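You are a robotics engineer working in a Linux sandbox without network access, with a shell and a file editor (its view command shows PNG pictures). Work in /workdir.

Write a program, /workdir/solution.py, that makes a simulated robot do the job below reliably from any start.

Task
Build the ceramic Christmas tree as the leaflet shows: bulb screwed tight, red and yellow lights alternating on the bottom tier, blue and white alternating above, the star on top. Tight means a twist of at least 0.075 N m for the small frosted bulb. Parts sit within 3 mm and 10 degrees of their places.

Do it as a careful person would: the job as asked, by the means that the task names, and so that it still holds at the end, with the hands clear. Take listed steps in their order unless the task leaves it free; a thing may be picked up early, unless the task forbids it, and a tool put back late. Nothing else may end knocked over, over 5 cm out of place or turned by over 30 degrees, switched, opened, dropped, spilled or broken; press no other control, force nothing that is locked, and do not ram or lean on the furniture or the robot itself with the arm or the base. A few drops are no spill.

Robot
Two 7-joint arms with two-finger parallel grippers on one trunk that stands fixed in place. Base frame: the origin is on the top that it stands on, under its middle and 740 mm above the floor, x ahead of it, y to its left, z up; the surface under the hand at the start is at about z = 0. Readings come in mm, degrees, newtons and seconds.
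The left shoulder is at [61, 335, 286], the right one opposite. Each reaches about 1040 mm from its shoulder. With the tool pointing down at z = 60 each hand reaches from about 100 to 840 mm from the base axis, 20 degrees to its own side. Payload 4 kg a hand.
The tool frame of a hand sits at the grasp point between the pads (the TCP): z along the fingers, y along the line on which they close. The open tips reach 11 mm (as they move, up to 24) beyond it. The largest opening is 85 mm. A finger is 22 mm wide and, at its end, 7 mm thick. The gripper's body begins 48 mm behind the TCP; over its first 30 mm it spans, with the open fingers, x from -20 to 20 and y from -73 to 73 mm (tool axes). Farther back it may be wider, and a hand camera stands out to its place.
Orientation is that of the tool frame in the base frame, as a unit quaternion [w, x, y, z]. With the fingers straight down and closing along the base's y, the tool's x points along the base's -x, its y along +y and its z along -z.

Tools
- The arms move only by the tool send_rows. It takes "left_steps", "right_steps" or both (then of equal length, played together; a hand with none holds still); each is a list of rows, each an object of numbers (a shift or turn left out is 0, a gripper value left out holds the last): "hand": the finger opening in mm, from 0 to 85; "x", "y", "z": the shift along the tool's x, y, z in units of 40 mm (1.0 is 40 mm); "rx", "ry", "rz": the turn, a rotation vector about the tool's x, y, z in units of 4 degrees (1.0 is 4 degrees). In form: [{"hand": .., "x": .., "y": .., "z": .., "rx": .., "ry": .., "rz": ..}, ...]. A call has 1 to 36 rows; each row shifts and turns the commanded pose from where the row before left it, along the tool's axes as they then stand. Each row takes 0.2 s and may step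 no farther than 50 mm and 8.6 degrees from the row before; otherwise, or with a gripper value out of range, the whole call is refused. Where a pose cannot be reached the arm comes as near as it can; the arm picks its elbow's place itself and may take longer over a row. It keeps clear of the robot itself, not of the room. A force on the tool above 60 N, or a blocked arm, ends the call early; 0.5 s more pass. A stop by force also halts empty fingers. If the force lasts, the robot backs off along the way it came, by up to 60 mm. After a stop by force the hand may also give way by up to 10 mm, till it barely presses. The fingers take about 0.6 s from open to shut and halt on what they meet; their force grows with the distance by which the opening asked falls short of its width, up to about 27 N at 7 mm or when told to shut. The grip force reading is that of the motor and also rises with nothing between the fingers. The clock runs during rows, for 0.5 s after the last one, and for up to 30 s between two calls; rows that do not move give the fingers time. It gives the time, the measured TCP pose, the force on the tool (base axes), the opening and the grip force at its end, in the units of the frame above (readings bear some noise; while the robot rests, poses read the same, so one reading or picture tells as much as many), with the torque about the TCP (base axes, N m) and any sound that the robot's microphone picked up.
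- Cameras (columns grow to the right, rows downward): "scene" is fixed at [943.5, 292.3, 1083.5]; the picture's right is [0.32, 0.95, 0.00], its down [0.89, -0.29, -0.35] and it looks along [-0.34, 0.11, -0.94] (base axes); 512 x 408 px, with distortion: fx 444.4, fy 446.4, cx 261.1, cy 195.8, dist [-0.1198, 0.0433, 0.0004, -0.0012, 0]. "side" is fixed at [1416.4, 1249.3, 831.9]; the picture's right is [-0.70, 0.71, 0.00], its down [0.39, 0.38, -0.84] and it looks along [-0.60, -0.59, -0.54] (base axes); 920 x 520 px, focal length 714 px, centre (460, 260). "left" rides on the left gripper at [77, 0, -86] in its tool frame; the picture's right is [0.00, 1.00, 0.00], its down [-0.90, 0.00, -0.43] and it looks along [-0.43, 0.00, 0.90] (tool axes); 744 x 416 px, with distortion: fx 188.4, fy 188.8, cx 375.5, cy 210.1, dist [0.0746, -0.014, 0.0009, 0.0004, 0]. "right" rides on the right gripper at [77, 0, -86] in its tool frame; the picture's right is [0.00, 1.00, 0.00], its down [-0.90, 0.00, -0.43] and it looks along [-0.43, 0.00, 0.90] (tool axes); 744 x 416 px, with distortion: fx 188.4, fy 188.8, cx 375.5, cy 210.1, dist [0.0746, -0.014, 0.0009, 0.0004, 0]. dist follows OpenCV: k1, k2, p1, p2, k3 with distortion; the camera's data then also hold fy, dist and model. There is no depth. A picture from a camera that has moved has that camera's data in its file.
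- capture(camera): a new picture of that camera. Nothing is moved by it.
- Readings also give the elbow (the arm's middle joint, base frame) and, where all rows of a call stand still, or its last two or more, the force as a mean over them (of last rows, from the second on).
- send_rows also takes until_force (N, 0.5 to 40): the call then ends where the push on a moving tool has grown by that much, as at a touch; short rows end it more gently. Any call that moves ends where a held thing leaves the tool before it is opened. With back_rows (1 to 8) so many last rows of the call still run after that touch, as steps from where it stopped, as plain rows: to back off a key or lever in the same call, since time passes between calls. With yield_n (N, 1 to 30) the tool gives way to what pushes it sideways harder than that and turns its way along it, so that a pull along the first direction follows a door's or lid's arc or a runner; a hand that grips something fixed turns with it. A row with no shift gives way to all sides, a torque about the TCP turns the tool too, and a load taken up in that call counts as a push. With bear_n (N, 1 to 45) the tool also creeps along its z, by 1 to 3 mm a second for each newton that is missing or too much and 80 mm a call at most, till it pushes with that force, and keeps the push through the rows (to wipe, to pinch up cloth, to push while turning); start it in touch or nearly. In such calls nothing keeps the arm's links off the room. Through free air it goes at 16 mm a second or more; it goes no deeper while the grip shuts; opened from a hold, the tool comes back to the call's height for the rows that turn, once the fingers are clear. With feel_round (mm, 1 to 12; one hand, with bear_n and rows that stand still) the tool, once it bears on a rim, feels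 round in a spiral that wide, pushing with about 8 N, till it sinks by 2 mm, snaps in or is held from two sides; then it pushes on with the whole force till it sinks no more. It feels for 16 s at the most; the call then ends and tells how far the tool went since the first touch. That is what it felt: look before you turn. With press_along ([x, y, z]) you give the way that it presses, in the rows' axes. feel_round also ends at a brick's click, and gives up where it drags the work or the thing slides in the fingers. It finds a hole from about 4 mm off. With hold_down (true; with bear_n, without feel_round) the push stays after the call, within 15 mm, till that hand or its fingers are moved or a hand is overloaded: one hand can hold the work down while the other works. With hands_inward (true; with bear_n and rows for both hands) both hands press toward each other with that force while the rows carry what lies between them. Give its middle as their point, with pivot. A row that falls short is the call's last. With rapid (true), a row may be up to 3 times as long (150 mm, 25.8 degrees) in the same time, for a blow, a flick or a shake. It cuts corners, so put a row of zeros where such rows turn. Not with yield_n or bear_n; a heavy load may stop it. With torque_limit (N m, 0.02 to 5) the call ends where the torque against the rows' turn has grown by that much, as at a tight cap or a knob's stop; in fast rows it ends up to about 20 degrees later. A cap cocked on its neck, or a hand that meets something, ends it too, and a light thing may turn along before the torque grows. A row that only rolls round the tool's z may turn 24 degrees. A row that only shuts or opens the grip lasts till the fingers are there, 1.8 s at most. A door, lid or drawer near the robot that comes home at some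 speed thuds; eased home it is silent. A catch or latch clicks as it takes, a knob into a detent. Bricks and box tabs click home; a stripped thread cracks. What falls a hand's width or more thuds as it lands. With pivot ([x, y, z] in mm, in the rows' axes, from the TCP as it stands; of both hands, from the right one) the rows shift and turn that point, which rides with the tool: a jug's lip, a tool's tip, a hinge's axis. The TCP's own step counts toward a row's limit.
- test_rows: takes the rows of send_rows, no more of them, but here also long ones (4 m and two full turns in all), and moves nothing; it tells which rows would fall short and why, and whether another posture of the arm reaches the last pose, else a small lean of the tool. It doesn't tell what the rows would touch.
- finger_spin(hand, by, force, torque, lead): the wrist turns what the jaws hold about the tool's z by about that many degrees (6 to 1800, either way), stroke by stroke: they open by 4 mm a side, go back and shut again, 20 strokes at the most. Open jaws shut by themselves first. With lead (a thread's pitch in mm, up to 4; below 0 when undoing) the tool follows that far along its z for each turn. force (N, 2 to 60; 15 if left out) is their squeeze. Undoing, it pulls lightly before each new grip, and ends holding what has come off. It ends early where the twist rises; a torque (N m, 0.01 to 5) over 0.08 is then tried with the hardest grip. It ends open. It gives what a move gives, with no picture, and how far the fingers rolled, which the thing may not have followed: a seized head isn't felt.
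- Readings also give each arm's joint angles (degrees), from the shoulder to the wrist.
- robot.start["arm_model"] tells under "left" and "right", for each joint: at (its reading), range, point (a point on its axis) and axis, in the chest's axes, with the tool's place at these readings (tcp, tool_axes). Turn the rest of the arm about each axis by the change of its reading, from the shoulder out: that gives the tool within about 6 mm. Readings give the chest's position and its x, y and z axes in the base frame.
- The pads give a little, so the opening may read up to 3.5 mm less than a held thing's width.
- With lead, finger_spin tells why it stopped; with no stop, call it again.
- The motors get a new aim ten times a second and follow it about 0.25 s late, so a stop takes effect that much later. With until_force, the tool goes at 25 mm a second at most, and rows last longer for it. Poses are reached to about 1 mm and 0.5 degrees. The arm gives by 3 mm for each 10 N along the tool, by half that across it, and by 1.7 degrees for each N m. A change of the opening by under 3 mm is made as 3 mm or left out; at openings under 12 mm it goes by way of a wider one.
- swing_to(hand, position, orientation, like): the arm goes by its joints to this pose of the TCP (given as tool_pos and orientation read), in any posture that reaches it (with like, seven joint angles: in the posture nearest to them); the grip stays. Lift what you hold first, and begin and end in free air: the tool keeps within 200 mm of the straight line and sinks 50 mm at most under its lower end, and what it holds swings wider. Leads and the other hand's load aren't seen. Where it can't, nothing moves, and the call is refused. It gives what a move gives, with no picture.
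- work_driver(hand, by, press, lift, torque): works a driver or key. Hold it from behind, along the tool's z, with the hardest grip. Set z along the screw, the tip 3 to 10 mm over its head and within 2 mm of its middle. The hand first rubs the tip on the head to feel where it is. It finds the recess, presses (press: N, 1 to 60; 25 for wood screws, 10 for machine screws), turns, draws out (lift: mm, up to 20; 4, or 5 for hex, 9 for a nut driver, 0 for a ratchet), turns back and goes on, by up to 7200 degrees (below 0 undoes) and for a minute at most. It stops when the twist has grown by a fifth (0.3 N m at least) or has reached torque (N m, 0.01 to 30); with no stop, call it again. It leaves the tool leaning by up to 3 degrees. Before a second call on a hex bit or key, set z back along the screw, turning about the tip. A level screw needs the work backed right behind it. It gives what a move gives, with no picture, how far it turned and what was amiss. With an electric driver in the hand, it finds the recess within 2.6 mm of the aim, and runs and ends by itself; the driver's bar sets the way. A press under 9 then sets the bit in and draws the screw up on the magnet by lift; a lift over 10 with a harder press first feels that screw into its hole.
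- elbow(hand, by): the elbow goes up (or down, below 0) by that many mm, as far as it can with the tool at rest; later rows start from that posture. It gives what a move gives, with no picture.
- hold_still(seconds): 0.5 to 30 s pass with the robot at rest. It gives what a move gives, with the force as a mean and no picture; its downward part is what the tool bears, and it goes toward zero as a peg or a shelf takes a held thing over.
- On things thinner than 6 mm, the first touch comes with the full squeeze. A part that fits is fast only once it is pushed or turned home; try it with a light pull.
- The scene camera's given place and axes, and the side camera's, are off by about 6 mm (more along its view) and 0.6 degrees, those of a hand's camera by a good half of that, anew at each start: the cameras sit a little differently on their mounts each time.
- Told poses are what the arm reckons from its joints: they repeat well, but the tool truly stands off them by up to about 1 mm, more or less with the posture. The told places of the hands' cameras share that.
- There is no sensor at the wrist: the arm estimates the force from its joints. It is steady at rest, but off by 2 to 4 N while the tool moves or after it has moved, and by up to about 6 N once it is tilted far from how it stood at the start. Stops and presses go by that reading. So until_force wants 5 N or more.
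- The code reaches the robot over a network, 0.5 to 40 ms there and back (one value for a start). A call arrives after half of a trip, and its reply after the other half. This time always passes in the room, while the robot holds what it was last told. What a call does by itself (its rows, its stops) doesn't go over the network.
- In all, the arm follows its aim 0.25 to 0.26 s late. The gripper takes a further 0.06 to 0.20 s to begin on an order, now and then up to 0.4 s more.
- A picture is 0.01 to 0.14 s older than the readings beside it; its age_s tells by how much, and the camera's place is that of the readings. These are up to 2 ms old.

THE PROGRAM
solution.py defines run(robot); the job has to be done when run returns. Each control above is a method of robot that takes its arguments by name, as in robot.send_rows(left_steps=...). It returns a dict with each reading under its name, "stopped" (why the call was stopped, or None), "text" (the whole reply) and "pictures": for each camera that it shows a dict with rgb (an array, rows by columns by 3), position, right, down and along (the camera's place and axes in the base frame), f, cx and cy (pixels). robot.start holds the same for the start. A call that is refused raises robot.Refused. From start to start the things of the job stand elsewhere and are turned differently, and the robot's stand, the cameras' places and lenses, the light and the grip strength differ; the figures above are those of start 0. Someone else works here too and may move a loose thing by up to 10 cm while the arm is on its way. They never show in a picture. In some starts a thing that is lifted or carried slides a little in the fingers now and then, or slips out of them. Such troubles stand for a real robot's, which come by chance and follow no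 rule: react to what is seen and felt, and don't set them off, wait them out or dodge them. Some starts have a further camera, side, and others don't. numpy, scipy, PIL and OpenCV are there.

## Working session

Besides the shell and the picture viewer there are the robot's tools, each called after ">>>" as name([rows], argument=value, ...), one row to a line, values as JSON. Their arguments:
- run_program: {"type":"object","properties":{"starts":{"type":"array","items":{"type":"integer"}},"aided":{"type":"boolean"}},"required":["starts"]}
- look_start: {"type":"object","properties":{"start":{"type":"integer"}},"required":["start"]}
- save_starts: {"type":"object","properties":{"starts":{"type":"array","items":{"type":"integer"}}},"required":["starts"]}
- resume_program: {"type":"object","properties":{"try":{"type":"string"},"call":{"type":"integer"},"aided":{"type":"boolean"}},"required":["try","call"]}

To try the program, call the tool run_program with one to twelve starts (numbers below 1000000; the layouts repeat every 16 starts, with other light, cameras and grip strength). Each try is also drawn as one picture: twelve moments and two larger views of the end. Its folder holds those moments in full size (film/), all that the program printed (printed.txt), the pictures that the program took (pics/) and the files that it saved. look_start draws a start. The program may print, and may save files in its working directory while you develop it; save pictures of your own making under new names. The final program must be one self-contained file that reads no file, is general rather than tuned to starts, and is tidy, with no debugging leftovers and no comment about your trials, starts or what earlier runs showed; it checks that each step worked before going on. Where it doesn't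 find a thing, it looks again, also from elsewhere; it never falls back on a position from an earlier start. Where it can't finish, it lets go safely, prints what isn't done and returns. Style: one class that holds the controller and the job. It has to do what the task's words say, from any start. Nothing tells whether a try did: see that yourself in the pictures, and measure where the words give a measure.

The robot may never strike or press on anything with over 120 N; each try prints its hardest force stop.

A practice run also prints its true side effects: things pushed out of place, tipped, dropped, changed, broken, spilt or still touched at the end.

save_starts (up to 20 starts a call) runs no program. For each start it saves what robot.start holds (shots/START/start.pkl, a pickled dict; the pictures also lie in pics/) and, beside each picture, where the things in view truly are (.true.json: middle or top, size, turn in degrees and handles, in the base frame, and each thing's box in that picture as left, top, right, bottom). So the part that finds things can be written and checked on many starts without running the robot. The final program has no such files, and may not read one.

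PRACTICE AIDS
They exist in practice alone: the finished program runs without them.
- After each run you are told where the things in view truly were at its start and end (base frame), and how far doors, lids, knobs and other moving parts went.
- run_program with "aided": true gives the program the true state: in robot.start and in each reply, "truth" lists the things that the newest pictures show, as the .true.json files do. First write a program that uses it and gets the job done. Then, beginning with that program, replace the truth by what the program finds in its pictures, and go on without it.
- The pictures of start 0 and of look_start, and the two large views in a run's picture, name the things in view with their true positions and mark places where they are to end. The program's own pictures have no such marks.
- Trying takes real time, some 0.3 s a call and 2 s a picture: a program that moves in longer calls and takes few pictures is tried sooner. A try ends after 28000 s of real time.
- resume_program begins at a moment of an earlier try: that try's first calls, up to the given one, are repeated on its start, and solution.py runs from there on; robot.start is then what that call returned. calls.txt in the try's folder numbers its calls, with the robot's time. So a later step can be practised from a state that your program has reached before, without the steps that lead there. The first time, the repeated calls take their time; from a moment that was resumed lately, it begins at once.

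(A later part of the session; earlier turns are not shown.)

```bash
cd /workdir; cat src/f_plan.py src/g_hand.py src/h_job.py src/z_run.py
```

```text
    # ------------------------------------------------------------------ choosing grips and places

    @staticmethod
    def seat(host, position, depth, period=15, spare=0.0, R=np.eye(3)):
        """A place on a host, or on the table. A thing enters it by depth, and may be let go spare above it."""
        return Record(host=host, p=np.array(position, float), R=R, depth=depth, turns=range(0, 360, period), spare=spare)

    def seat_frame(self, seat, turn=0):
        return self.chain(*[seat.host] if seat.host else [], seat, self.thing(None, (0, 0, 0), turn))

    def seated(self, kind, colour, seat, turn=0):
        thing = self.thing(kind, (0, 0, 0), 0, colour)
        self.settle(thing, seat, turn)
        return thing

    def settle(self, thing, seat, turn):
        vars(thing).update(vars(self.seat_frame(seat, turn)), seat=seat if seat.host else None,
                           level=seat.p[2] + (seat.host.level if seat.host else 0))

    def sits(self, thing):
        """Whether a thing stands in the middle of its seat, and is turned as the leaflet asks."""
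        local = self.chain(self.inverse(self.seat_frame(thing.seat)), thing)
        period = thing.seat.turns.step
        return np.hypot(*local.p[:2]) < 4 and abs(self.wrap(self.heading(local.R[:, 0]), period)) < 8

    def root(self, thing):
        return self.root(thing.seat.host) if thing.seat else thing

    def load(self, thing):
        """A thing and all that sits on it."""
        return [thing] + [one for other in self.things if other.seat and other.seat.host is thing for one in self.load(other)]

    def shift(self, thing, change):
        for one in self.load(thing):
            vars(one).update(vars(self.chain(change, one)))

    def free(self, seats):
        return [seat for seat in seats if not any(
            thing.seat and thing.seat.host is seat.host and np.allclose(thing.seat.p, seat.p) for thing in self.things)]

    def tray_seats(self):
        return self.free([self.seat(tray, hole - 12 * UP, 12, spare=5) for tray in self.all_of("tray") for hole in TRAY_HOLES])

    def block_seats(self, kind):
        foot = {"star": STAR_FOOT, "bulb": BULB_HOLE - 12 * UP}.get(kind)
        return [self.seat(block, foot, 12) for block in self.all_of("block") if foot is not None]

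    def stack_seats(self, kind):
        host, height, depth, period = STACK.get(kind, (None,) * 4)
        return [self.seat(under, height * UP, depth, period) for under in self.all_of(host) if self.root(under).kind == "base"]

    def socket_seats(self, colour):
        """The free sockets for a colour: every other one of its tier, counted from the same line on both tiers."""
        kind = next(kind for kind, colours in LIGHTS.items() if colour in colours)
        seats = []
        for tier in self.on_tree(kind):
            first = LIGHTS[kind].index(colour) + round(self.heading(self.one("large").R.T @ tier.R[:, 0]) / 60)
            seats += [self.seat(tier, socket * (1, 1, 0) + 10 * UP, 11.5) for socket in self.sockets(kind)[first % 2::2]]
        return self.free(seats)

    def on_tree(self, kind, colour=None):
        return [thing for thing in self.all_of(kind, colour) if thing.seat and self.root(thing).kind == "base"]

    def hand_pose(self, frame, hold):
        return self.pose_of(self.chain(frame, hold))

    def peek_pose(self, thing, pose):
        """From a held tier's last pose, one in which the camera looks past the tier at what it is to go on."""
        back = self.hand_axes((pose[3], 0, 0))[:, 0] * max(BULK[thing.kind][0][0] + 30, 77)
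        return pose + np.r_[70 * UP - back, 0, 0, 0]

    def placing(self, thing, hold, width, seats):
        """The easiest (cost, seat, turn) at which the hand can put in a thing that it holds like this."""
        prisms, opening = self.obstacles([thing]), round(width + 8)
        best = (np.inf, None, None)
        for seat in seats:
            for turn in seat.turns:
                pose = self.raised(self.hand_pose(self.seat_frame(seat, turn), hold), seat.spare)
                cost = self.cost(pose, opening, prisms, 45)
                if thing.kind in TIERS and seat.host and cost < best[0]:
                    cost += self.cost(self.peek_pose(thing, pose), opening, prisms, 0)
                best = min(best, (cost, seat, turn), key=lambda entry: entry[0])
            if best[0] < 0.8:
                break
        return best

    def taking(self, thing, style, prisms):
        """The easiest way to take a thing in this style."""
        tilt, x, z, along, width, *swing = style
        axes = self.turn("x", sum(swing)) @ self.hand_axes((0, 0, tilt))
        turns = GRIPS[thing.kind].turns if self.upright(thing) else (0 if tilt > 0 else 180,)
        holds = [self.chain(self.thing(None, (0, 0, 0), turn), Record(p=along * UP - axes @ (x, 0, z), R=axes)) for turn in turns]
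        best = Record(cost=np.inf)
        for tightness, spare in enumerate(GRIPS[thing.kind].spares):
            for hold in holds if best.cost > 2 else ():
                cost = tightness + self.cost(self.hand_pose(thing, hold), round(width + spare), prisms, 55)
                if cost < best.cost:
                    best = Record(cost=cost, hold=hold, along=along, width=width, opening=width + spare)
        return best

    def plan(self, thing, seats):
        """The easiest grip on a thing with which it can also be put in one of the seats, or None."""
        grips, prisms = GRIPS[thing.kind], self.obstacles([thing])
        styles = grips.upright if self.upright(thing) else grips.standing_up if self.upright(seats[0]) else grips.shifting
        best = Record(cost=np.inf)
        for rank, style in enumerate(styles):
            if best.cost < 1 + 0.5 * rank:
                break
            option = self.taking(thing, style, prisms)
            option.cost += 0.5 * rank
            if option.cost < best.cost:
                option.cost += self.placing(thing, option.hold, option.width, seats)[0]
                best = min(best, option, key=lambda option: option.cost)
        return best if best.cost < np.inf else None

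    def laying_seats(self, thing):
        """Clear places on the table, near a lying thing, from which it could be stood up with ease."""
        spots = np.array([(x, y, 0) for x in range(460, 701, 30) for y in range(120, 801, 30)], float)
        spots = spots[~self.covered(spots, [other for other in self.things if other is not thing], 45)]
        prisms, seats = self.obstacles([thing]), []
        for spot, heading in product(sorted(spots, key=lambda spot: np.linalg.norm(spot - thing.p)), range(0, 360, 30)):
            laid = self.laid(thing.kind, spot, heading)
            if self.taking(laid, GRIPS[thing.kind].standing_up[0], prisms).cost < 1.5:
                seats.append(self.seat(None, laid.p, 0, 180, R=laid.R))
                if len(seats) == 6:
                    break
        return seats

    # ------------------------------------------------------------------ taking and placing

    def refit(self, thing, view, moved):
        """Corrects a thing's pose from a view, and with it that of moved and its load. Returns whether it is still there."""
        view = self.without(view, [self.held] + self.load(thing)[1:])
        turn = 0 if thing.kind in ("base", "peg", "bulb") and self.upright(thing) else 1.5
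        for spread in (2,) if thing.kind in SMALL else (2, 5):
            fitted = Record(**vars(thing))
            if thing.kind in BULK:
                fitted.p = np.r_[thing.p[:2], thing.level]
            self.fit(fitted, [view], (spread, spread, 0.5 * (thing.kind in BULK), 0, 0, turn * spread))
            thing.seen, thing.sharp = fitted.seen, fitted.sharp
            if not fitted.seen < self.enough(thing) and np.linalg.norm(fitted.p - thing.p) < 3 * spread:
                self.shift(moved, self.chain(fitted, self.inverse(thing)))
                return True
        return False

    def locate(self, thing, view):
        if not self.refit(thing, view, thing):
            self.lose(thing, "isn't where it was")

    def refit_held(self, view):
        """Finds how the held thing sits in the fingers now, for it may have slid."""
        spread = (1.5, 0.5, 2.5, 0.7, 1, 3) if self.held.kind in TIERS else (1, 0.3, 1, 0.5, 1.5, 5 * (self.held.kind == "star"))
        self.fit(self.held, [view], spread, view.tool.R, 0.03)
        self.hold = self.chain(self.inverse(self.held), view.tool)

    def reach(self, thing, hold, opening, landmark):
        """Brings the open fingers round a thing, after a close look at it or at what it stands in."""
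        self.aim = self.hand_pose(thing, hold)
        self.travel(self.raised(self.aim, 55), opening)
        self.locate(landmark, self.look())
        pose = self.hand_pose(thing, hold)
        self.move(np.r_[pose[:2], self.pose[2], pose[3:]])
        if self.feel(pose, 5, 8) > 3 and self.feel(pose, 2, 8) > 3:
            self.lose(thing, "is in the fingers' way, or something near it")

    def close_on(self, thing, width, opening):
        self.grip(0)
        if abs(self.opening - width) > 3:
            self.grip(opening)
            self.lose(thing, "didn't come between the fingers")

    def pick(self, thing, plan):
        self.inspected = False
        self.reach(thing, plan.hold, plan.opening, thing)
        self.close_on(thing, plan.width, plan.opening)
        tool = self.frame(self.pose)
        across = tool.R[:, 1]
        thing.p = thing.p + across * (across @ (tool.p - self.on(thing, plan.along * UP)))
        self.origin = thing.seat or self.seat(None, thing.p, 0, 360, R=thing.R)
        self.held, self.hold, self.width, thing.seat = thing, self.chain(self.inverse(thing), tool), self.opening, None
        self.draw_out()
        self.move(self.raised(self.pose, 18), step=6)

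    def draw_out(self):
        """Where the held thing reaches under the tree, draws it out from there."""
        for large in self.on_tree("large"):
            under = 4 - self.gaps(self.on(self.held, self.bulk_points(self.held)), self.prisms(large)[:1])[0].min()
            if under > 0 and self.held.p[2] < large.p[2] - 10:
                away = (self.held.p - large.p) * (1, 1, 0)
                lifted = self.raised(self.pose, 2)
                self.move(lifted, lifted + np.r_[away * under / np.linalg.norm(away), 0, 0, 0], step=4)

    def over_seat(self, seat, turn, height, offset=(0, 0)):
        """The pose that holds the held thing at a height over its place in a seat."""
        return self.hand_pose(self.seat_frame(seat, turn), self.hold) + np.r_[offset, height, 0, 0, 0]

    def line_up(self, host):
        """Looks at the held thing and at what it is to go on; where the hand hides most of that, at what is joined to it."""
        view = self.look()
        self.refit_held(view)
        if host and not self.refit(host, view, self.root(host)):
            witnesses = [Record(**vars(one)) for one in self.load(self.root(host)) if one.kind == "peg"]
            for witness in witnesses:
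                self.judge(witness, [view])
            if not any(witness.seen > 0.8 for witness in witnesses):
                self.lose(self.root(host), "isn't where it was")

    def height_in(self, seat):
        return (self.held.p - self.seat_frame(seat).p)[2]

    def insert(self, seat, turn):
        """Lowers the held thing into a seat. Where it meets the rim, tries again a little to the side."""
        tier = self.held.kind in TIERS
        force, home = (10, 6) if tier else (6, seat.spare + 3)
        for tries, offset in enumerate([(0, 0), (0, 0), *self.ring(1.5, 0, 5)[:, :2], *self.ring(3, 0, 8)[:, :2]]):
            self.feel(self.over_seat(seat, turn, seat.depth + 4, offset), 5, force)
            self.feel(self.over_seat(seat, turn, seat.spare - 3, offset), 1.5, force)
            if home < self.height_in(seat) + 1 < seat.depth - 4:
                self.feel(self.over_seat(seat, turn, seat.spare - 3, offset), 1, force + 6)
            if self.height_in(seat) < home:
                return
            if not tier and not tries:
                # A picture leaves open how far off a small thing is; that it stands on the rim settles it.
                sight = self.held.p - self.on(self.frame(self.pose), CAMERA)
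                sight /= np.linalg.norm(sight)
                self.held.p = self.held.p + sight * np.clip((seat.depth - 0.5 - self.height_in(seat)) * sight[2] / (sight[2] ** 2 + 0.1), -3, 3)
                self.hold = self.chain(self.inverse(self.held), self.frame(self.pose))
            self.move(self.raised(self.pose, 5 if tries % 6 else 12), step=5)
            if tries % 6 == 0 and (tier or tries):
                self.line_up(None if tier else seat.host)
        raise RuntimeError(f"the {self.held.kind} doesn't go into its place")

    def approach(self, seat, turn):
        """Brings the held thing close over a seat."""
        thing = self.held
        self.aim = self.over_seat(seat, turn, 0)
        hidden = thing.kind in TIERS and seat.host
        if hidden:
            self.travel(self.peek_pose(thing, self.aim))
            self.line_up(seat.host)
        self.travel(self.over_seat(seat, turn, seat.depth + (25 if thing.kind == "star" else 12)))
        self.line_up(None if hidden else seat.host)

    def place(self, seats):
        """Puts the held thing into the easiest of the seats, and checks it there. Returns whether one could be reached."""
        thing = self.held
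        _, seat, turn = self.placing(thing, self.hold, self.width, seats)
        if seat is None:
            return False
        self.approach(seat, turn)
        self.insert(seat, turn)
        self.held = None
        self.grip(self.width + 8)
        self.settle(thing, seat, turn)
        self.withdraw(45)
        self.confirm(thing, self.look())
        return True

    def confirm(self, thing, view):
        """Checks that a thing is where it was put."""
        if thing.seat and thing.kind in SMALL:
            fitted = Record(**vars(thing))
            self.fit(fitted, [view], (1, 1, 0, 0, 0, 4 * (thing.kind == "star")), caution=0.05)
            if fitted.seen < self.enough(thing):
                self.lose(thing, "doesn't stand in its place")
            return
        self.locate(thing, view)
        if thing.seat and not self.sits(thing):
            thing.seat = None
            raise RuntimeError(f"the {thing.kind} sits askew")

    # ------------------------------------------------------------------ the job

    def loose_lights(self, colour=None):
        """The lights that aren't on the tree: lying ones first, then the nearest."""
        lights = [peg for peg in self.all_of("peg", colour) if not peg.seat or peg.seat.host.kind == "tray"]
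        return sorted(lights, key=lambda peg: (self.upright(peg), peg.seat is not None, np.linalg.norm(peg.p - self.pose[:3])))

    def moves(self, things, goals):
        """The moves (thing, seats) that may get one of these things towards the goals, the most direct first."""
        for thing in things:
            yield thing, goals
        for thing in things:
            if thing.kind == "peg" and not thing.seat:
                yield thing, self.tray_seats()
        for thing in things:
            if not self.upright(thing):
                yield thing, self.laying_seats(thing)
        for thing, peg in product(things, self.loose_lights()):
            if not peg.seat and 0 < np.linalg.norm(peg.p - thing.p) < 80:
                yield peg, self.tray_seats()

    def bring(self, things, goals):
        """Makes the next move that gets one of these things towards one of the goals."""
        if not things or not goals:
            raise RuntimeError("a part is not to be seen")
        seats = goals if any(thing is self.held for thing in things) else []
        if not self.held:
            plans = ((thing, seats, self.plan(thing, seats)) for thing, seats in self.moves(things, goals) if seats)
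            thing, seats, plan = next((entry for entry in plans if entry[2]), (None,) * 3)
            if not plan:
                self.lose(things[0], "offers no grip")
            self.pick(thing, plan)
        if not self.place(seats):
            self.barred.append(self.aim)
            self.put_away()

    def put_away(self):
        """Parks the held thing in the tray, or puts it back."""
        thing = self.held
        if not (thing.kind == "peg" and self.place(self.tray_seats()) or self.place([self.origin])):
            raise RuntimeError(f"there is no place for the {thing.kind}")

    def hemmed_in(self, peg):
        """Whether the tree, once it is built, would cover a loose light or leave the hand no room at it."""
        x, y, _ = self.one("base").p
        if peg.seat or np.linalg.norm(self.on(peg, 20 * UP)[:2] - (x, y)) > 170:
            return False
        prisms = np.r_[self.obstacles([peg]), [(x, y, 0, 0, 0, radius, top) for radius, top in TREE]]
        styles = GRIPS["peg"].upright if self.upright(peg) else GRIPS["peg"].shifting
        return self.gaps(self.on(peg, 20 * UP), prisms[-len(TREE):])[0].min() < 25 or all(
            self.taking(peg, style, prisms).cost > 6 for style in styles)

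    def stack(self, kind):
        """Sets a part on the one under it. Before the large tier, lights that stand too close go to the tray."""
        close = list(filter(self.hemmed_in, self.loose_lights())) if kind == "large" else []
        if close:
            self.bring(close, self.tray_seats())
        else:
            self.bring(self.all_of(kind), self.stack_seats(kind))

    def set_light(self, colour):
        self.bring(self.loose_lights(colour), self.socket_seats(colour))

    def spin(self, degrees):
        """Turns the bulb. Returns whether the twist rose to the tight one, and after how many degrees."""
        self.call(self.robot.finger_spin, hand="left", by=degrees, torque=TIGHT, lead=np.copysign(2.5, degrees), force=20)
        rolled = abs(self.reply.get("fingers rolled", 0))
        self.wound += np.copysign(rolled, degrees)
        return "twist" in (self.reply["stopped"] or ""), rolled

    def screw_bulb(self):
        """Screws the bulb in until, well down its thread, it doesn't give to a second try."""
        if not self.on_tree("bulb"):
            self.wound = 0
            return self.stack("bulb")
        bulb = self.one("bulb")
        self.settle(bulb, bulb.seat, 0)
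        hold = Record(p=(49 - min(self.wound / 144, 6)) * UP, R=self.hand_axes((0, 0, 0)))
        holds = [self.chain(self.thing(None, (0, 0, 0), turn), hold) for turn in range(0, 360, 10)]
        self.reach(bulb, min(holds, key=lambda hold: abs(self.posture(self.hand_pose(bulb, hold))[2][2])), 36, self.one("base"))
        self.close_on(bulb, 2 * LYING["bulb"][1], 36)
        for _ in range(6):
            stiff, rolled = self.spin(1000)
            self.tight = stiff and rolled < 40 and self.wound > 540
            if self.tight or self.wound > 1900:
                break
            if stiff and self.wound <= 540:
                self.spin(-180)
        self.withdraw(45)
        if not self.tight:
            self.wound = min(self.wound, 720)
            raise RuntimeError("the bulb doesn't get tight")

    def inspect(self):
        """Looks at the finished tree from all round, and ends high over it."""
        large = self.one("large")
        for x, y, _ in self.on(large, self.sockets("large")):
            view = self.look_from(x, y, self.pose[3])
            for peg in self.on_tree("peg"):
                if np.hypot(*(peg.p[:2] - (x, y))) < 35:
                    self.confirm(peg, view)
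        self.confirm(self.one("star"), self.look_from(*self.on(self.one("star"), (0, 45, 0))[:2], self.pose[3], 360))
        self.inspected = True

    def open_steps(self):
        """What is still to do, in the leaflet's order, as (name, next move)."""
        if not self.surveyed:
            yield "finding the parts", self.survey
        if self.adrift:
            yield "finding the tree", self.search
        if not self.tight:
            yield "screwing the bulb tight", self.screw_bulb
        for kind in ("large", "medium", "top", "star"):
            if not self.on_tree(kind):
                yield f"setting on the {kind}" + " tier" * (kind in LIGHTS), partial(self.stack, kind)
            for colour in LIGHTS.get(kind, ()):
                if len(self.on_tree("peg", colour)) < PARTS["peg", colour]:
                    yield f"setting the {colour} lights", partial(self.set_light, colour)
        if not self.inspected:
            yield "checking the tree", self.inspect

    def get_ready(self):
        """Lifts both hands, and parks the right one."""
        for hand in ("left", "right"):
            pose = self.tool_pose(hand)
            way = [pose, self.raised(pose, max(340 - pose[2], 1))] + [np.r_[400, -250, 340, 0, 0, 0]] * (hand == "right")
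            self.send(self.rows(way, 40), hand)
        self.move(np.r_[540, 720, 340, -20, 0, 0])

    def recover(self):
        """After trouble: gets the hand clear, and looks for what is missing."""
        if self.aim is not None:
            self.barred.append(self.aim)
        self.aim = None
        if self.pose[2] < 200:
            self.withdraw(30)
        if self.surveyed:
            self.search()

    def let_go(self):
        """Sets down what the hand holds, at worst right where it is, and lifts the hand."""
        if self.held and not self.attempt(self.put_away) and self.held:
            self.attempt(partial(self.feel, self.raised(self.pose, -self.held.p[2] - 3), 3, 6))
            self.held = None
            self.attempt(partial(self.grip, min(self.width + 14, 85)))
        self.attempt(partial(self.withdraw, 60))

    def attempt(self, action):
        """Returns whether an action went through without trouble."""
        try:
            action()
        except RuntimeError as trouble:
            print(f"Trouble: {trouble}.")
            self.troubles += 1
            return False
        return True

    def build(self):
        """Works through the open steps, until there are none or the troubles have no end."""
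        self.attempt(self.get_ready)
        failures = 0
        for _ in range(120):
            steps = list(self.open_steps())
            if not steps:
                print("The tree is built.")
                return
            failures = 0 if self.attempt(steps[0][1]) else failures + 1
            if failures > 7 or self.troubles > 30:
                break
            if failures:
                self.attempt(self.recover)
        self.let_go()
        print("Not done:", ", ".join(name for name, _ in self.open_steps()) + ".")


def run(robot):
    TreeBuilder(robot).build()
```

```bash
cd /workdir; cat dev/debug.py dev/mk.sh dev/ed.py dev/off.py; ls runs/020_start23 | head -20
```

```text
import sys, pickle, time, traceback
np.set_printoptions(suppress=True, precision=1, linewidth=250)


LOG = open("log.txt", "w")


class Debug(TreeBuilder):
    n = 0
    def log(self, *a):
        print(f"[{self.reply['t']:.0f}|{self.calls}]", *a, file=LOG, flush=True)
    calls = 0
    def read(self, reply):
        self.calls += 1
        super().read(reply)
        if reply.get("stopped") and "as much as was asked" not in reply["stopped"]:
            self.log("STOP", reply["stopped"][:110], reply["left_ft_force"], self.pose)
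        for line in reply["text"].split("\n"):
            if "sound" in line or "heard" in line or "micro" in line:
                self.log("SOUND", line)
    def look(self):
        self.calls += 1
        r = self.robot.capture(camera="left")
        self.truth = r.get("truth") or []
        view = self.as_view(r["pictures"]["left"], self.frame(self.pose), self.opening)
        view.n = self.n
        ok, jpg = cv2.imencode(".png", view.picture["rgb"])
        pickle.dump(dict(picture={**view.picture, "rgb": jpg}, tool=view.tool, opening=self.opening, mount=self.mount, grey=self.grey,
                         things=self.things, held=self.held, hold=self.hold, truth=self.truth, pose=self.pose, call=self.calls), open(f"v{self.n:03d}.pkl", "wb"))
        self.n += 1
        return view
    def error(self, thing):
        mid = {"peg": 18, "base": 23, "large": 30.5, "medium": 29, "top": 31}.get(thing.kind)
        name = thing.colour + " peg" if thing.colour else thing.kind
        T = [t for t in self.truth if name in t["name"]]
        if not T or mid is None:
            return ""
        c = self.on(thing, mid * UP)
        t = min(T, key=lambda t: np.linalg.norm(c - t["centre"]))
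        return f"err {c - t['centre']} truetilt {t['tilt']}"
    def name(self, t):
        return (t.colour or "") + t.kind
    def refit(self, thing, view, *a, **k):
        p, R = thing.p, thing.R
        try:
            return super().refit(thing, view, *a, **k)
        finally:
            self.log(f"  v{view.n} refit", self.name(thing), f"seen {thing.seen:.2f}/{thing.sharp:.1f} d", thing.p - p, Rotation.from_matrix(thing.R @ R.T).as_rotvec(degrees=True), self.error(thing))
    def refit_held(self, view):
        t = self.held; p, R = t.p, t.R
        turned = super().refit_held(view)
        self.log(f"  v{view.n} held", self.name(t), f"seen {t.seen:.2f}/{t.sharp:.1f} d", (t.p - p) @ view.tool.R, Rotation.from_matrix(t.R @ R.T).as_rotvec(degrees=True) @ view.tool.R, self.error(t), "w", self.opening)
        return turned
    def confirm(self, thing, view):
        if thing.seat and thing.kind in SMALL:
            f = Record(**vars(thing)); self.fit(f, [view], (1, 1, 0, 0, 0, 4 * (thing.kind == 'star')), caution=0.05)
            self.log(f"  v{view.n} confirm", self.name(thing), f"seen {f.seen:.2f}/{f.sharp:.1f} d", f.p - thing.p, self.error(thing))
        super().confirm(thing, view)
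    def pick(self, thing, plan):
        self.log("PICK", self.name(thing), thing.p, "lying" * int(thing.R[2, 2] < .5), "pose", self.hand_pose(thing, plan.hold).round(), f"cost {plan.cost:.1f} open", plan.opening)
        super().pick(thing, plan)
    def insert(self, seat, turn):
        self.log("  insert", seat.host and seat.host.kind, self.over_seat(seat, turn, 0).round(), "j", np.round(self.reply["left_joint angles"]))
        self.into = seat
        try:
            super().insert(seat, turn)
        finally:
            self.into = None
    into = None
    def feel(self, pose, step, force):
        short = super().feel(pose, step, force)
        if self.into and step < 2:
            self.log("    poke at", self.held.p - self.seat_frame(self.into).p, bool(self.reply["stopped"]))
        elif short > 1.5 or self.reply["stopped"]:
            self.log("    feel short", (self.pose - pose)[:3], self.reply["left_ft_force"], bool(self.reply["stopped"]))
        return short
    def attempt(self, action):
        def logged():
            try:
                action()
            except RuntimeError as e:
                self.log("TROUBLE", e, self.pose, "j", np.round(self.reply["left_joint angles"]))
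                raise
        return super().attempt(logged)
    def lift_elbow(self):
        z, n = self.reply["left_elbow"][2], self.calls
        super().lift_elbow()
        if self.calls > n and z < 440: self.log("    elbow", z, self.reply["left_elbow"][2], self.pose.round())
    def calibrate(self, views):
        ok = super().calibrate(views)
        self.log("CALIB", ok, np.round(self.mount, 2).tolist())
        return ok
    def take_stock(self, views):
        before = list(self.things); t0 = time.process_time()
        super().take_stock(views)
        new = [t for t in self.things if not any(t is b for b in before)]
        self.log("STOCK", len(views), "missing", self.missing(), f"cpu {time.process_time() - t0:.0f}",
                 [f"{self.name(t)} {t.p} {t.seen:.2f}" for t in new if len(new) < 5 or t.seen < .85])


class Spy:
    def __init__(self, robot):
        self.r = robot
    def __getattr__(self, name):
        return getattr(self.r, name)
    def finger_spin(self, **k):
        r = self.r.finger_spin(**k)
        print("SPIN", k, r["stopped"], r.get("fingers rolled"), r["left_tool_pos"], r["left_gripper_width"], file=LOG, flush=True)
        return r


def run(robot):
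    b = Debug(Spy(robot))
    try:
        b.build()
    except Exception:
        b.log(traceback.format_exc()); print("CRASH", sys.exc_info()[1])
    b.log("END cpu", round(time.process_time()))
#!/bin/bash
cd /workdir
if [ "$1" = final ]; then cat src/*.py > solution.py; else cat src/[a-y]_*.py dev/debug.py > solution.py; fi
python3 -m py_compile solution.py && wc -l solution.py
def sub(f,a,b):
    f='/workdir/src/'+f; s=open(f).read(); assert s.count(a)==1,(f,a,s.count(a)); open(f,'w').write(s.replace(a,b))
def between(f,a,b,new):
    f='/workdir/src/'+f; s=open(f).read(); assert s.count(a)==1,(f,a,s.count(a)); i=s.index(a); j=s.index(b,i+1) if b else len(s); open(f,'w').write(s[:i]+new+s[j:])
import sys,pickle,numpy as np,cv2,glob,time
from scipy.spatial.transform import Rotation as Rot
np.set_printoptions(suppress=True,precision=2,linewidth=200)
exec(''.join(open(f).read() for f in sorted(glob.glob('/workdir/src/[a-y]_*.py'))),globals())
def blank():
    b=TreeBuilder.__new__(TreeBuilder); b.mount=np.zeros(6); b.grey=np.array([150,135,120.]); b.random=np.random.default_rng(0); b.held=None; b.things=[]; b.shoulder=np.array([61,335,286.]); b.pose=np.array([550,500,200,-180,0,0.]); b.opening=85; b.barred=[]; b.ghosts=[]; b.adrift=False; b.troubles=0; return b
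def vw(b,f):
    p=pickle.load(open(f,'rb')); q=p['left_orientation']
    v=b.as_view(p,Record(p=np.array(p['left_tool_pos']),R=Rot.from_quat(q[1:]+q[:1]).as_matrix()),p['left_gripper_width']); return v
def truth(V):
    T={}
    for v in V:
        for t in v.picture['truth']: T[(t['name'],tuple(t['centre']))]=t
    return list(T.values())
def draw(b,v,things,sc=3,box=None,mask=False):
    im=(255*(v.picture['rgb'][...,::-1]/255)**.8).astype(np.uint8)
    if mask: im[v.free==0,2]=im[v.free==0,2]//2+70
    im=cv2.resize(im,None,fx=sc,fy=sc,interpolation=cv2.INTER_CUBIC)
    for t in things:
        for _,name,P,st in b.edges(t,[v],1):
            uv=(b.project(v,b.on(t,P))+.5)*sc-.5
            for a in uv: cv2.circle(im,(int(round(a[0])),int(round(a[1]))),0 if sc<4 else 1,(255,0,255) if t.colour!='red' else (255,255,0),-1)
    if box is not None: im=im[box[1]*sc:box[3]*sc,box[0]*sc:box[2]*sc]
    return im
def around(b,v,t,half,sc):
    u,w=b.project(v,b.on(t,[0,0,20])).round().astype(int); u=np.clip(u,half,744-half);w=np.clip(w,half,416-half)
    return draw(b,v,[t],sc,(u-half,w-half,u+half,w+half))
def sheet(ims,cols,out='/workdir/v/a.png'):
    h=max(i.shape[0] for i in ims);w=max(i.shape[1] for i in ims)
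    W=np.zeros((h*-(-len(ims)//cols),w*cols,3),np.uint8)
    for k,i in enumerate(ims): W[h*(k//cols):h*(k//cols)+i.shape[0],w*(k%cols):w*(k%cols)+i.shape[1]]=i
    cv2.imwrite(out,W)
def load(f):
    d=pickle.load(open(f,'rb')); b=blank(); b.mount,b.grey,b.things,b.held,b.hold,b.pose,b.opening=d['mount'],d['grey'],d['things'],d['held'],d['hold'],d['pose'],d['opening']
    p=dict(d['picture']); p['rgb']=cv2.imdecode(p['rgb'],1); v=b.as_view(p,d['tool'],d['opening']); v.truth=d['truth']; v.call=d['call']
    return b,v
def nearest(b,v,kinds=('peg',)):
    if b.held: return b.held
    return min([t for t in b.things if t.kind in kinds],key=lambda t:np.linalg.norm(t.p[:2]-v.tool.p[:2]))
calls.txt
film
film.png
log.txt
pics
printed.txt
solution.py
v000.pkl
v001.pkl
v002.pkl
v003.pkl
v004.pkl
v005.pkl
v006.pkl
v007.pkl
v008.pkl
v009.pkl
v010.pkl
v011.pkl
v012.pkl
```

```bash
cd /workdir; cat runs/020_start23/printed.txt; grep -n -B6 -A6 "TROUBLE" runs/020_start23/log.txt | cut -c1-260 | head -90
```

```text
Trouble: the hand didn't get to its place (stopped in row 11 (left hand): the arm was blocked (upper arm on something outside); the commanded pose is now the measured one).
Trouble: the hand didn't get to its place (stopped in row 3 (left hand): the arm was blocked (upper arm on something outside); the commanded pose is now the measured one).
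Trouble: the hand didn't get to its place (stopped in row 3 (left hand): the arm was blocked (upper arm on something outside); the commanded pose is now the measured one).
Trouble: the peg isn't where it was.
The tree is built.
6-[102|68]   v16 held bulb seen 0.96/2.2 d [-0.7  0.2  1.3] [-0.   1.5 -0. ]  w 21.6
7-[102|68]   insert None [700. 450.  28.  90.  -0.   2.] j [-17.  63. -17.  55.  17.  65.  92.]
8-[105|70]     poke at [ 0.7 -0.2 -0.7] False
9-[108|73]   v17 refit bulb seen 1.00/3.2 d [ 2.9 -0.5  0. ] [0.  0.  1.3] 
10-[108|73] PICK bulb [702.9 483.5  11. ] lying pose [704. 439.  26. -89.   0. -50.] cost 0.9 open 35.6
11-[116|76] STOP stopped in row 11 (left hand): the arm was blocked (upper arm on something outside); the commanded pose is now [-2.0, 0.6, 0.6] [700.7 433.4  98.8 -94.6   1.3 -47.6]
12:[116|76] TROUBLE the hand didn't get to its place (stopped in row 11 (left hand): the arm was blocked (upper arm on something outside); the commanded pose is now the measured one) [700.7 433.4  98.8 -94.6   1.3 -47.6] j [ 38.  80.  78.  64. -30.  64. -76.]
13-[118|77] PICK bulb [702.9 483.5  11. ] lying pose [704. 439.  26. -89.   0. -50.] cost 2.1 open 35.6
14-[119|78] STOP stopped in row 3 (left hand): the arm was blocked (upper arm on something outside); the commanded pose is now  [-1.7, 0.7, 1.0] [703.5 430.1 107.5 -90.2   1.5 -48.8]
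15:[119|78] TROUBLE the hand didn't get to its place (stopped in row 3 (left hand): the arm was blocked (upper arm on something outside); the commanded pose is now the measured one) [703.5 430.1 107.5 -90.2   1.5 -48.8] j [ 36.  81.  78.  58. -28.  71. -82.]
16-[120|79] PICK bulb [702.9 483.5  11. ] lying pose [704. 439.  26. -89.   0. -50.] cost 4.0 open 35.6
17-[123|80] STOP stopped in row 3 (left hand): the arm was blocked (upper arm on something outside); the commanded pose is now  [-2.0, -0.1, 0.4] [701.9 431.8 105.1 -89.2   1.1 -49.3]
18:[123|80] TROUBLE the hand didn't get to its place (stopped in row 3 (left hand): the arm was blocked (upper arm on something outside); the commanded pose is now the measured one) [701.9 431.8 105.1 -89.2   1.1 -49.3] j [ 35.  81.  77.  56. -27.  72. -83.]
19-[124|81] PICK bulb [702.9 483.5  11. ] lying pose [704. 439.  26. -89.   0. -50.] cost 6.0 open 35.6
20-[128|83]     elbow 329.0 440.0 [704. 439.  81. -89.   0. -50.]
21-[128|84]   v18 refit bulb seen 1.00/3.3 d [ 0.3 -0.1  0. ] [-0.   0.   0.2] 
22-[144|96]   v19 held bulb seen 0.95/1.9 d [-0.4 -0.2 -0.3] [ 0.1 -0.3 -0. ]  w 21.1
23-[144|96]   v19 refit base seen 0.77/2.4 d [-0.1 -0.2  0.2] [0. 0. 0.] err [-1.  -0.1  0.2] truetilt 0
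24-[144|96]   insert base [486. 434.  86. -90.  -0.  40.] j [-42.  48. -10.  89. -27.  69. -41.]
--
43-[288|148]   v27 refit large seen 0.98/2.4 d [-0.   0.1  0.1] [0. 0. 0.] err [-0.8  0.8 -0.4] truetilt 0
44-[288|148]   insert large [436. 470.  82. 135.  -0.  -0.] j [-34.  30. -19. 112.  14.  40.  52.]
45-[292|150]     poke at [-0.4 -0.4  0.3] True
46-[295|153]   v28 confirm yellowpeg seen 1.00/2.4 d [-0.2 -0.4  0. ] err [-0.   1.   0.1] truetilt 0
47-[295|153] PICK yellowpeg [566.9 729.4   0. ]  pose [564. 729.  40. 180.   0. -14.] cost 1.6 open 24.4
48-[300|157]   v29 refit yellowpeg seen 0.01/0.0 d [0. 0. 0.] [0. 0. 0.] err [ 20.9 -28.6  12. ] truetilt 90
49:[300|157] TROUBLE the peg isn't where it was [ 565.6  728.8   95.7 -180.1   -0.1  -13.8] j [-48.  50. -11.  72.  -1.  48.  43.]
50-[306|165] STOCK 3 missing [] cpu 2 ['yellowpeg [548.5 741.4   6.2] 1.00']
51-[306|165] PICK yellowpeg [538.  779.3   0. ]  pose [ 538.  779.   40. -135.    0.   -0.] cost 1.5 open 24.4
52-[311|168]   v33 refit yellowpeg seen 0.97/2.2 d [-0.9  0.3  0. ] [0. 0. 0.] err [-1.9  0.7  0. ] truetilt 0
53-[323|177]   v34 held yellowpeg seen 0.98/1.8 d [ 0.1 -0.3 -0.1] [-0.1  0.3 -0. ] err [-1.3  0.7  0.2] truetilt 2 w 12.8
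54-[323|177]   v34 refit large seen 0.97/2.5 d [-0.4  0.  -0.3] [ 0.   0.  -0.1] err [-1.2  0.9 -0.7] truetilt 0
55-[323|177]   insert large [ 556.  438.   82. -165.    0.    1.] j [-14.  39.  -2.  90.   2.  51.  -4.]
```

```bash
cd /workdir; cat runs/020_start20/printed.txt; grep -n -B8 -A6 "TROUBLE" runs/020_start20/log.txt | cut -c1-260 | head -50; echo; cat runs/020_start17/printed.txt; grep -n -B22 -A4 "TROUBLE" runs/020_start17/log.txt | cut -c1-260 | head -50
```

```text
Trouble: the star isn't where it was.
Trouble: a part is not to be seen.
Trouble: a part is not to be seen.
Trouble: a part is not to be seen.
Trouble: a part is not to be seen.
Trouble: a part is not to be seen.
Trouble: a part is not to be seen.
Trouble: a part is not to be seen.
Not done: setting on the star, checking the tree.
147-[649|423]   v76 held top seen 0.98/2.3 d [ 0.8 -0.2 -0. ] [ 0.1 -0.1 -2.2] err [-1.5  0.7  0.4] truetilt 0 w 18.0
148-[649|423]   v76 refit medium seen 1.00/2.2 d [ 0.5  0.4 -1. ] [0.  0.  0.1] err [-0.9  0.5 -0. ] truetilt 0
149-[651|425]   v77 held top seen 0.98/2.3 d [-0.1 -0.  -0.4] [-0.   0.  -0.1] err [-0.5  0.6  0.3] truetilt 1 w 18.0
150-[651|425]   insert medium [ 549.  442.  194. -151.    0.   -1.] j [-25.  31. -20.  83.  11.  67. -25.]
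151-[656|427]     poke at [-0.2 -0.4  0.1] False
152-[658|430]   v78 refit top seen 0.93/2.1 d [ 0.4 -0.6  0.2] [0.  0.  0.3] err [-0.5 -0.1  0.7] truetilt 0
153-[658|430] PICK star [510.4 724.9  10. ]  pose [ 510.  725.   64. -115.    0.   -0.] cost 0.2 open 27.8
154-[662|434]   v79 refit star seen -0.00/-0.0 d [0. 0. 0.] [0. 0. 0.] 
155:[662|434] TROUBLE the star isn't where it was [ 510.2  725.2  119.7 -115.3   -0.1   -0.1] j [-45.  49.  -8.  67.   7.  65. -28.]
156-[668|441] STOCK 3 missing [('star', None)] cpu 0 []
157-[711|480] STOCK 11 missing [('star', None)] cpu 1 []
158:[711|480] TROUBLE a part is not to be seen [ 563.9  704.8  164.6 -239.9    0.    -7.6] j [-41.  52.  -2.  53.  -6.  77. 101.]
159-[768|527] STOCK 11 missing [('star', None)] cpu 1 []
160:[768|527] TROUBLE a part is not to be seen [ 579.1  677.5  163.8 -270.1   -0.1   -8. ] j [-52.  62. -50.  46.  35.  88. 109.]
161-[819|571] STOCK 11 missing [('star', None)] cpu 0 []
162:[819|571] TROUBLE a part is not to be seen [ 545.9  741.   165.5 -239.9   -0.1   -7.6] j [-51.  55. -21.  48.   9.  80.  97.]
163-[871|616] STOCK 11 missing [('star', None)] cpu 1 []
164:[871|616] TROUBLE a part is not to be seen [ 571.4  701.8  164.4 -270.2   -0.    -7.9] j [-44.  57. -15.  43.   6.  86. 124.]
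165-[923|660] STOCK 11 missing [('star', None)] cpu 1 []
166:[923|660] TROUBLE a part is not to be seen [ 565.2  670.   163.1 -240.2   -0.1   -8.2] j [-52.  52. -33.  59.  18.  75.  86.]
167-[978|706] STOCK 11 missing [('star', None)] cpu 1 []
168:[978|706] TROUBLE a part is not to be seen [ 587.2  680.3  164.4 -269.7   -0.2   -7.9] j [-39.  56.  -8.  44.  -0.  85. 125.]
169-[1032|750] STOCK 11 missing [('star', None)] cpu 1 []
170:[1032|750] TROUBLE a part is not to be seen [ 534.2  709.5  164.8 -239.5   -0.2   -7.8] j [-57.  53. -35.  58.  20.  76.  88.]
171-[1036|751] END cpu 81

Trouble: the peg doesn't stand in its place.
Trouble: the peg offers no grip.
Trouble: the peg offers no grip.
Trouble: the peg offers no grip.
Trouble: the peg offers no grip.
Trouble: the peg offers no grip.
Trouble: the peg offers no grip.
Trouble: the peg offers no grip.
Trouble: the peg offers no grip.
Not done: setting the white lights, setting the blue lights, setting on the top, setting on the star, checking the tree.
92-[462|281]   insert large [ 561.  460.  147. -149.   -0.    0.] j [-21.  36. -11.  83.   7.  62. -22.]
93-[467|283]     poke at [ 0.  -0.5 -0.7] False
94-[470|286]   v53 refit medium seen 0.84/2.0 d [-0.1 -1.  -0.2] [0.  0.  0.2] err [-0.1 -0.8  0.3] truetilt 0
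95-[470|286] PICK whitepeg [677.  548.4   0. ]  pose [677. 546.  40. -90.   0. -14.] cost 2.5 open 24.4
96-[476|289]   v54 refit whitepeg seen 1.00/3.2 d [0.1 0.5 0. ] [0. 0. 0.] err [ 0.1 -0.1  0. ] truetilt 0
97-[480|291]     feel short [-0.8  1.3 -0.6] [-0.1, -1.9, 1.0] False
98-[486|296]   v55 held whitepeg seen 0.94/2.2 d [0.8 0.3 0.5] [ 0.   0.1 -0. ] err [ 0.7  0.1 -0.8] truetilt 0 w 12.3
99-[486|296]   v55 refit medium seen 0.92/1.8 d [ 0.5 -0.1  0.9] [ 0.   0.  -0.3] err [ 0.4 -1.   1.2] truetilt 0
100-[486|296]   insert medium [ 603.  484.  129. -150.    0.  -14.] j [-20.  35.  -9.  91.  13.  42. -27.]
101-[490|298]     poke at [ 0.6 -0.4 -1.6] False
102-[493|301]   v56 confirm whitepeg seen 1.00/4.0 d [ 0.3 -0.7  0. ] err [0.4 0.8 1.2] truetilt 0
103-[493|301] PICK whitepeg [430.2 565.    0. ]  pose [430. 561.  41. -90.   0. -24.] cost 2.9 open 24.4
104-[499|305]   v57 refit whitepeg seen 1.00/3.3 d [-0.   0.2  0. ] [0. 0. 0.] err [ 0.2 -0.8  0. ] truetilt 0
105-[509|312]   v58 held whitepeg seen 0.95/2.2 d [-1.7  0.1 -1.3] [-0.1  0.6  0. ] err [ 3.4 -1.8  0.5] truetilt 0 w 12.3
106-[509|312]   v58 refit medium seen 0.63/1.1 d [ 1.1  0.1 -1. ] [ 0.   0.  -6.6] err [1.5 0.1 0.2] truetilt 0
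107-[509|312]   insert medium [522. 489. 128. -36.   0. -23.] j [   7.   48.   32.   74.   -5.   80. -130.]
108-[513|314]     poke at [ 0.1  1.  11.1] True
109-[518|317]     poke at [-1.3  0.4  5.8] True
110-[520|318]     poke at [-0.1  0.4  5.5] True
111-[524|321]     poke at [ 1.1  0.8 10.5] True
112-[530|324]     poke at [ 0.2  1.7 -0.8] False
113-[533|327]   v59 confirm whitepeg seen 0.32/1.0 d [-2.1  2.2  0. ] err [-82.6   0.3   0.2] truetilt 0
114:[533|327] TROUBLE the peg doesn't stand in its place [522.6 489.9 169.6 -36.3   0.2 -23.2] j [   8.   45.   32.   74.   -3.   79. -124.]
115-[544|339] STOCK 3 missing [] cpu 1 ['whitepeg [517.3 499.2   6.2] 1.00']
116-[544|339] PICK whitepeg [692.7 657.7   0. ]  pose [689. 658.  41.  -0.   0.  24.] cost 3.7 open 24.4
117-[551|343]   v63 refit whitepeg seen 1.00/3.1 d [ 1.2 -0.4  0. ] [0. 0. 0.] err [ 0.9 -0.7  0. ] truetilt 0
118-[564|352]   v64 held whitepeg seen 0.82/1.3 d [1.1 0.2 0.1] [-0.1  0.7  0. ] err [-0.1  0.  -0.4] truetilt 0 w 12.3
119-[564|352]   v64 refit medium seen 0.73/1.8 d [-1.   0.6  0.4] [ 0.   0.  10.1] err [ 0.5 -0.2  0.6] truetilt 0
120-[564|352]   insert medium [565. 412. 129. -86.  -0.  25.] j [-22.  42.  -0.  80. -22.  71. -52.]
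121-[568|354]     poke at [-0.4 -0.3 -1. ] False
122-[570|357]   v65 confirm whitepeg seen 0.99/2.8 d [-0.7 -1.   0. ] err [ 0.9 -0.1  0.6] truetilt 0
123:[570|357] TROUBLE the peg offers no grip [563.5 411.7 171.8 -86.   -0.4  24.7] j [-23.  40.  -0.  81. -24.  70. -60.]
124-[581|368] STOCK 3 missing [] cpu 1 ['whitepeg [491.9 525.2   6.2] 1.00']
125:[581|368] TROUBLE the peg offers no grip [491.4 382.6 164.2 -86.3   0.1  -8.3] j [ 10.  26.  15. 102.   2.  52. -91.]
126-[589|376] STOCK 3 missing [] cpu 1 ['whitepeg [517.5 498.8   6.2] 1.00']
127:[589|376] TROUBLE the peg offers no grip [466.4 409.8 164.3 -86.4  -0.1  -7.8] j [  6.  24.  15. 106.   2.  50. -87.]
128-[599|385] STOCK 3 missing [] cpu 1 ['whitepeg [517.1 499.2   6.2] 1.00']
129:[599|385] TROUBLE the peg offers no grip [491.7 382.7 164.6 -86.3   0.   -7.7] j [  9.  26.  15. 102.   2.  52. -90.]
130-[608|394] STOCK 3 missing [] cpu 1 ['whitepeg [517.7 498.2   6.2] 1.00']
131:[608|394] TROUBLE the peg offers no grip [490.5 382.8 165.2 -86.4  -0.1  -8. ] j [  8.  26.  14. 102.   2.  52. -91.]
132-[616|403] STOCK 3 missing [] cpu 1 ['whitepeg [517.7 499.3   6.2] 1.00']
133:[616|403] TROUBLE the peg offers no grip [491.5 382.2 163.9 -86.5   0.   -8.4] j [  9.  26.  14. 102.   3.  52. -91.]
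134-[625|412] STOCK 3 missing [] cpu 1 ['whitepeg [517.9 499.3   6.2] 1.00']
135:[625|412] TROUBLE the peg offers no grip [491.  383.1 164.2 -86.6  -0.4  -8.1] j [  9.  27.  15. 102.   2.  53. -90.]
136-[634|421] STOCK 3 missing [] cpu 1 ['whitepeg [517.9 499.    6.2] 1.00']
137:[634|421] TROUBLE the peg offers no grip [492.  383.  163.5 -86.8   0.1  -8.4] j [  9.  26.  15. 102.   2.  52. -91.]
138-[637|422] END cpu 68
```

```bash
cd /workdir; cat dev/w5.py dev/w12.py; export OMP_NUM_THREADS=1; python3 dev/w12.py 020:17:58:medium 020:17:64:medium
```

```text
exec(open('/workdir/dev/off.py').read())
ims=[]
for a in sys.argv[1:]:
    r,s,n,kind=a.split(':')
    b,v=load(f'runs/{r}_start{s}/v{int(n):03d}.pkl')
    ts=[t for t in b.things if t.kind==kind or t.colour==kind]
    t=b.held if kind=='held' else min(ts,key=lambda t:np.linalg.norm(t.p[:2]-(v.tool.p[:2] if v.tool.p[2]<160 or kind!='white' else v.eye[:2])))
    half=int(np.clip(9000/np.linalg.norm(t.p-v.eye),30,75))
    im=cv2.resize(around(b,v,t,half,5),(400,400),interpolation=cv2.INTER_AREA); cv2.putText(im,a,(5,15),0,.5,(0,255,255)); ims.append(im)
sheet(ims,4)
exec(open('/workdir/dev/off.py').read())
ims=[]
for a in sys.argv[1:]:
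    r,s,n,kind=a.split(':')
    b,v=load(f'runs/{r}_start{s}/v{int(n):03d}.pkl')
    ts=[t for t in b.things if t.kind in kind.split(',') or t.colour==kind] if kind!='all' else b.things
    im=draw(b,v,ts,2,(172,8,572,408)); cv2.putText(im,a,(5,25),0,.8,(0,255,255),2); ims.append(im)
sheet(ims,2)
```

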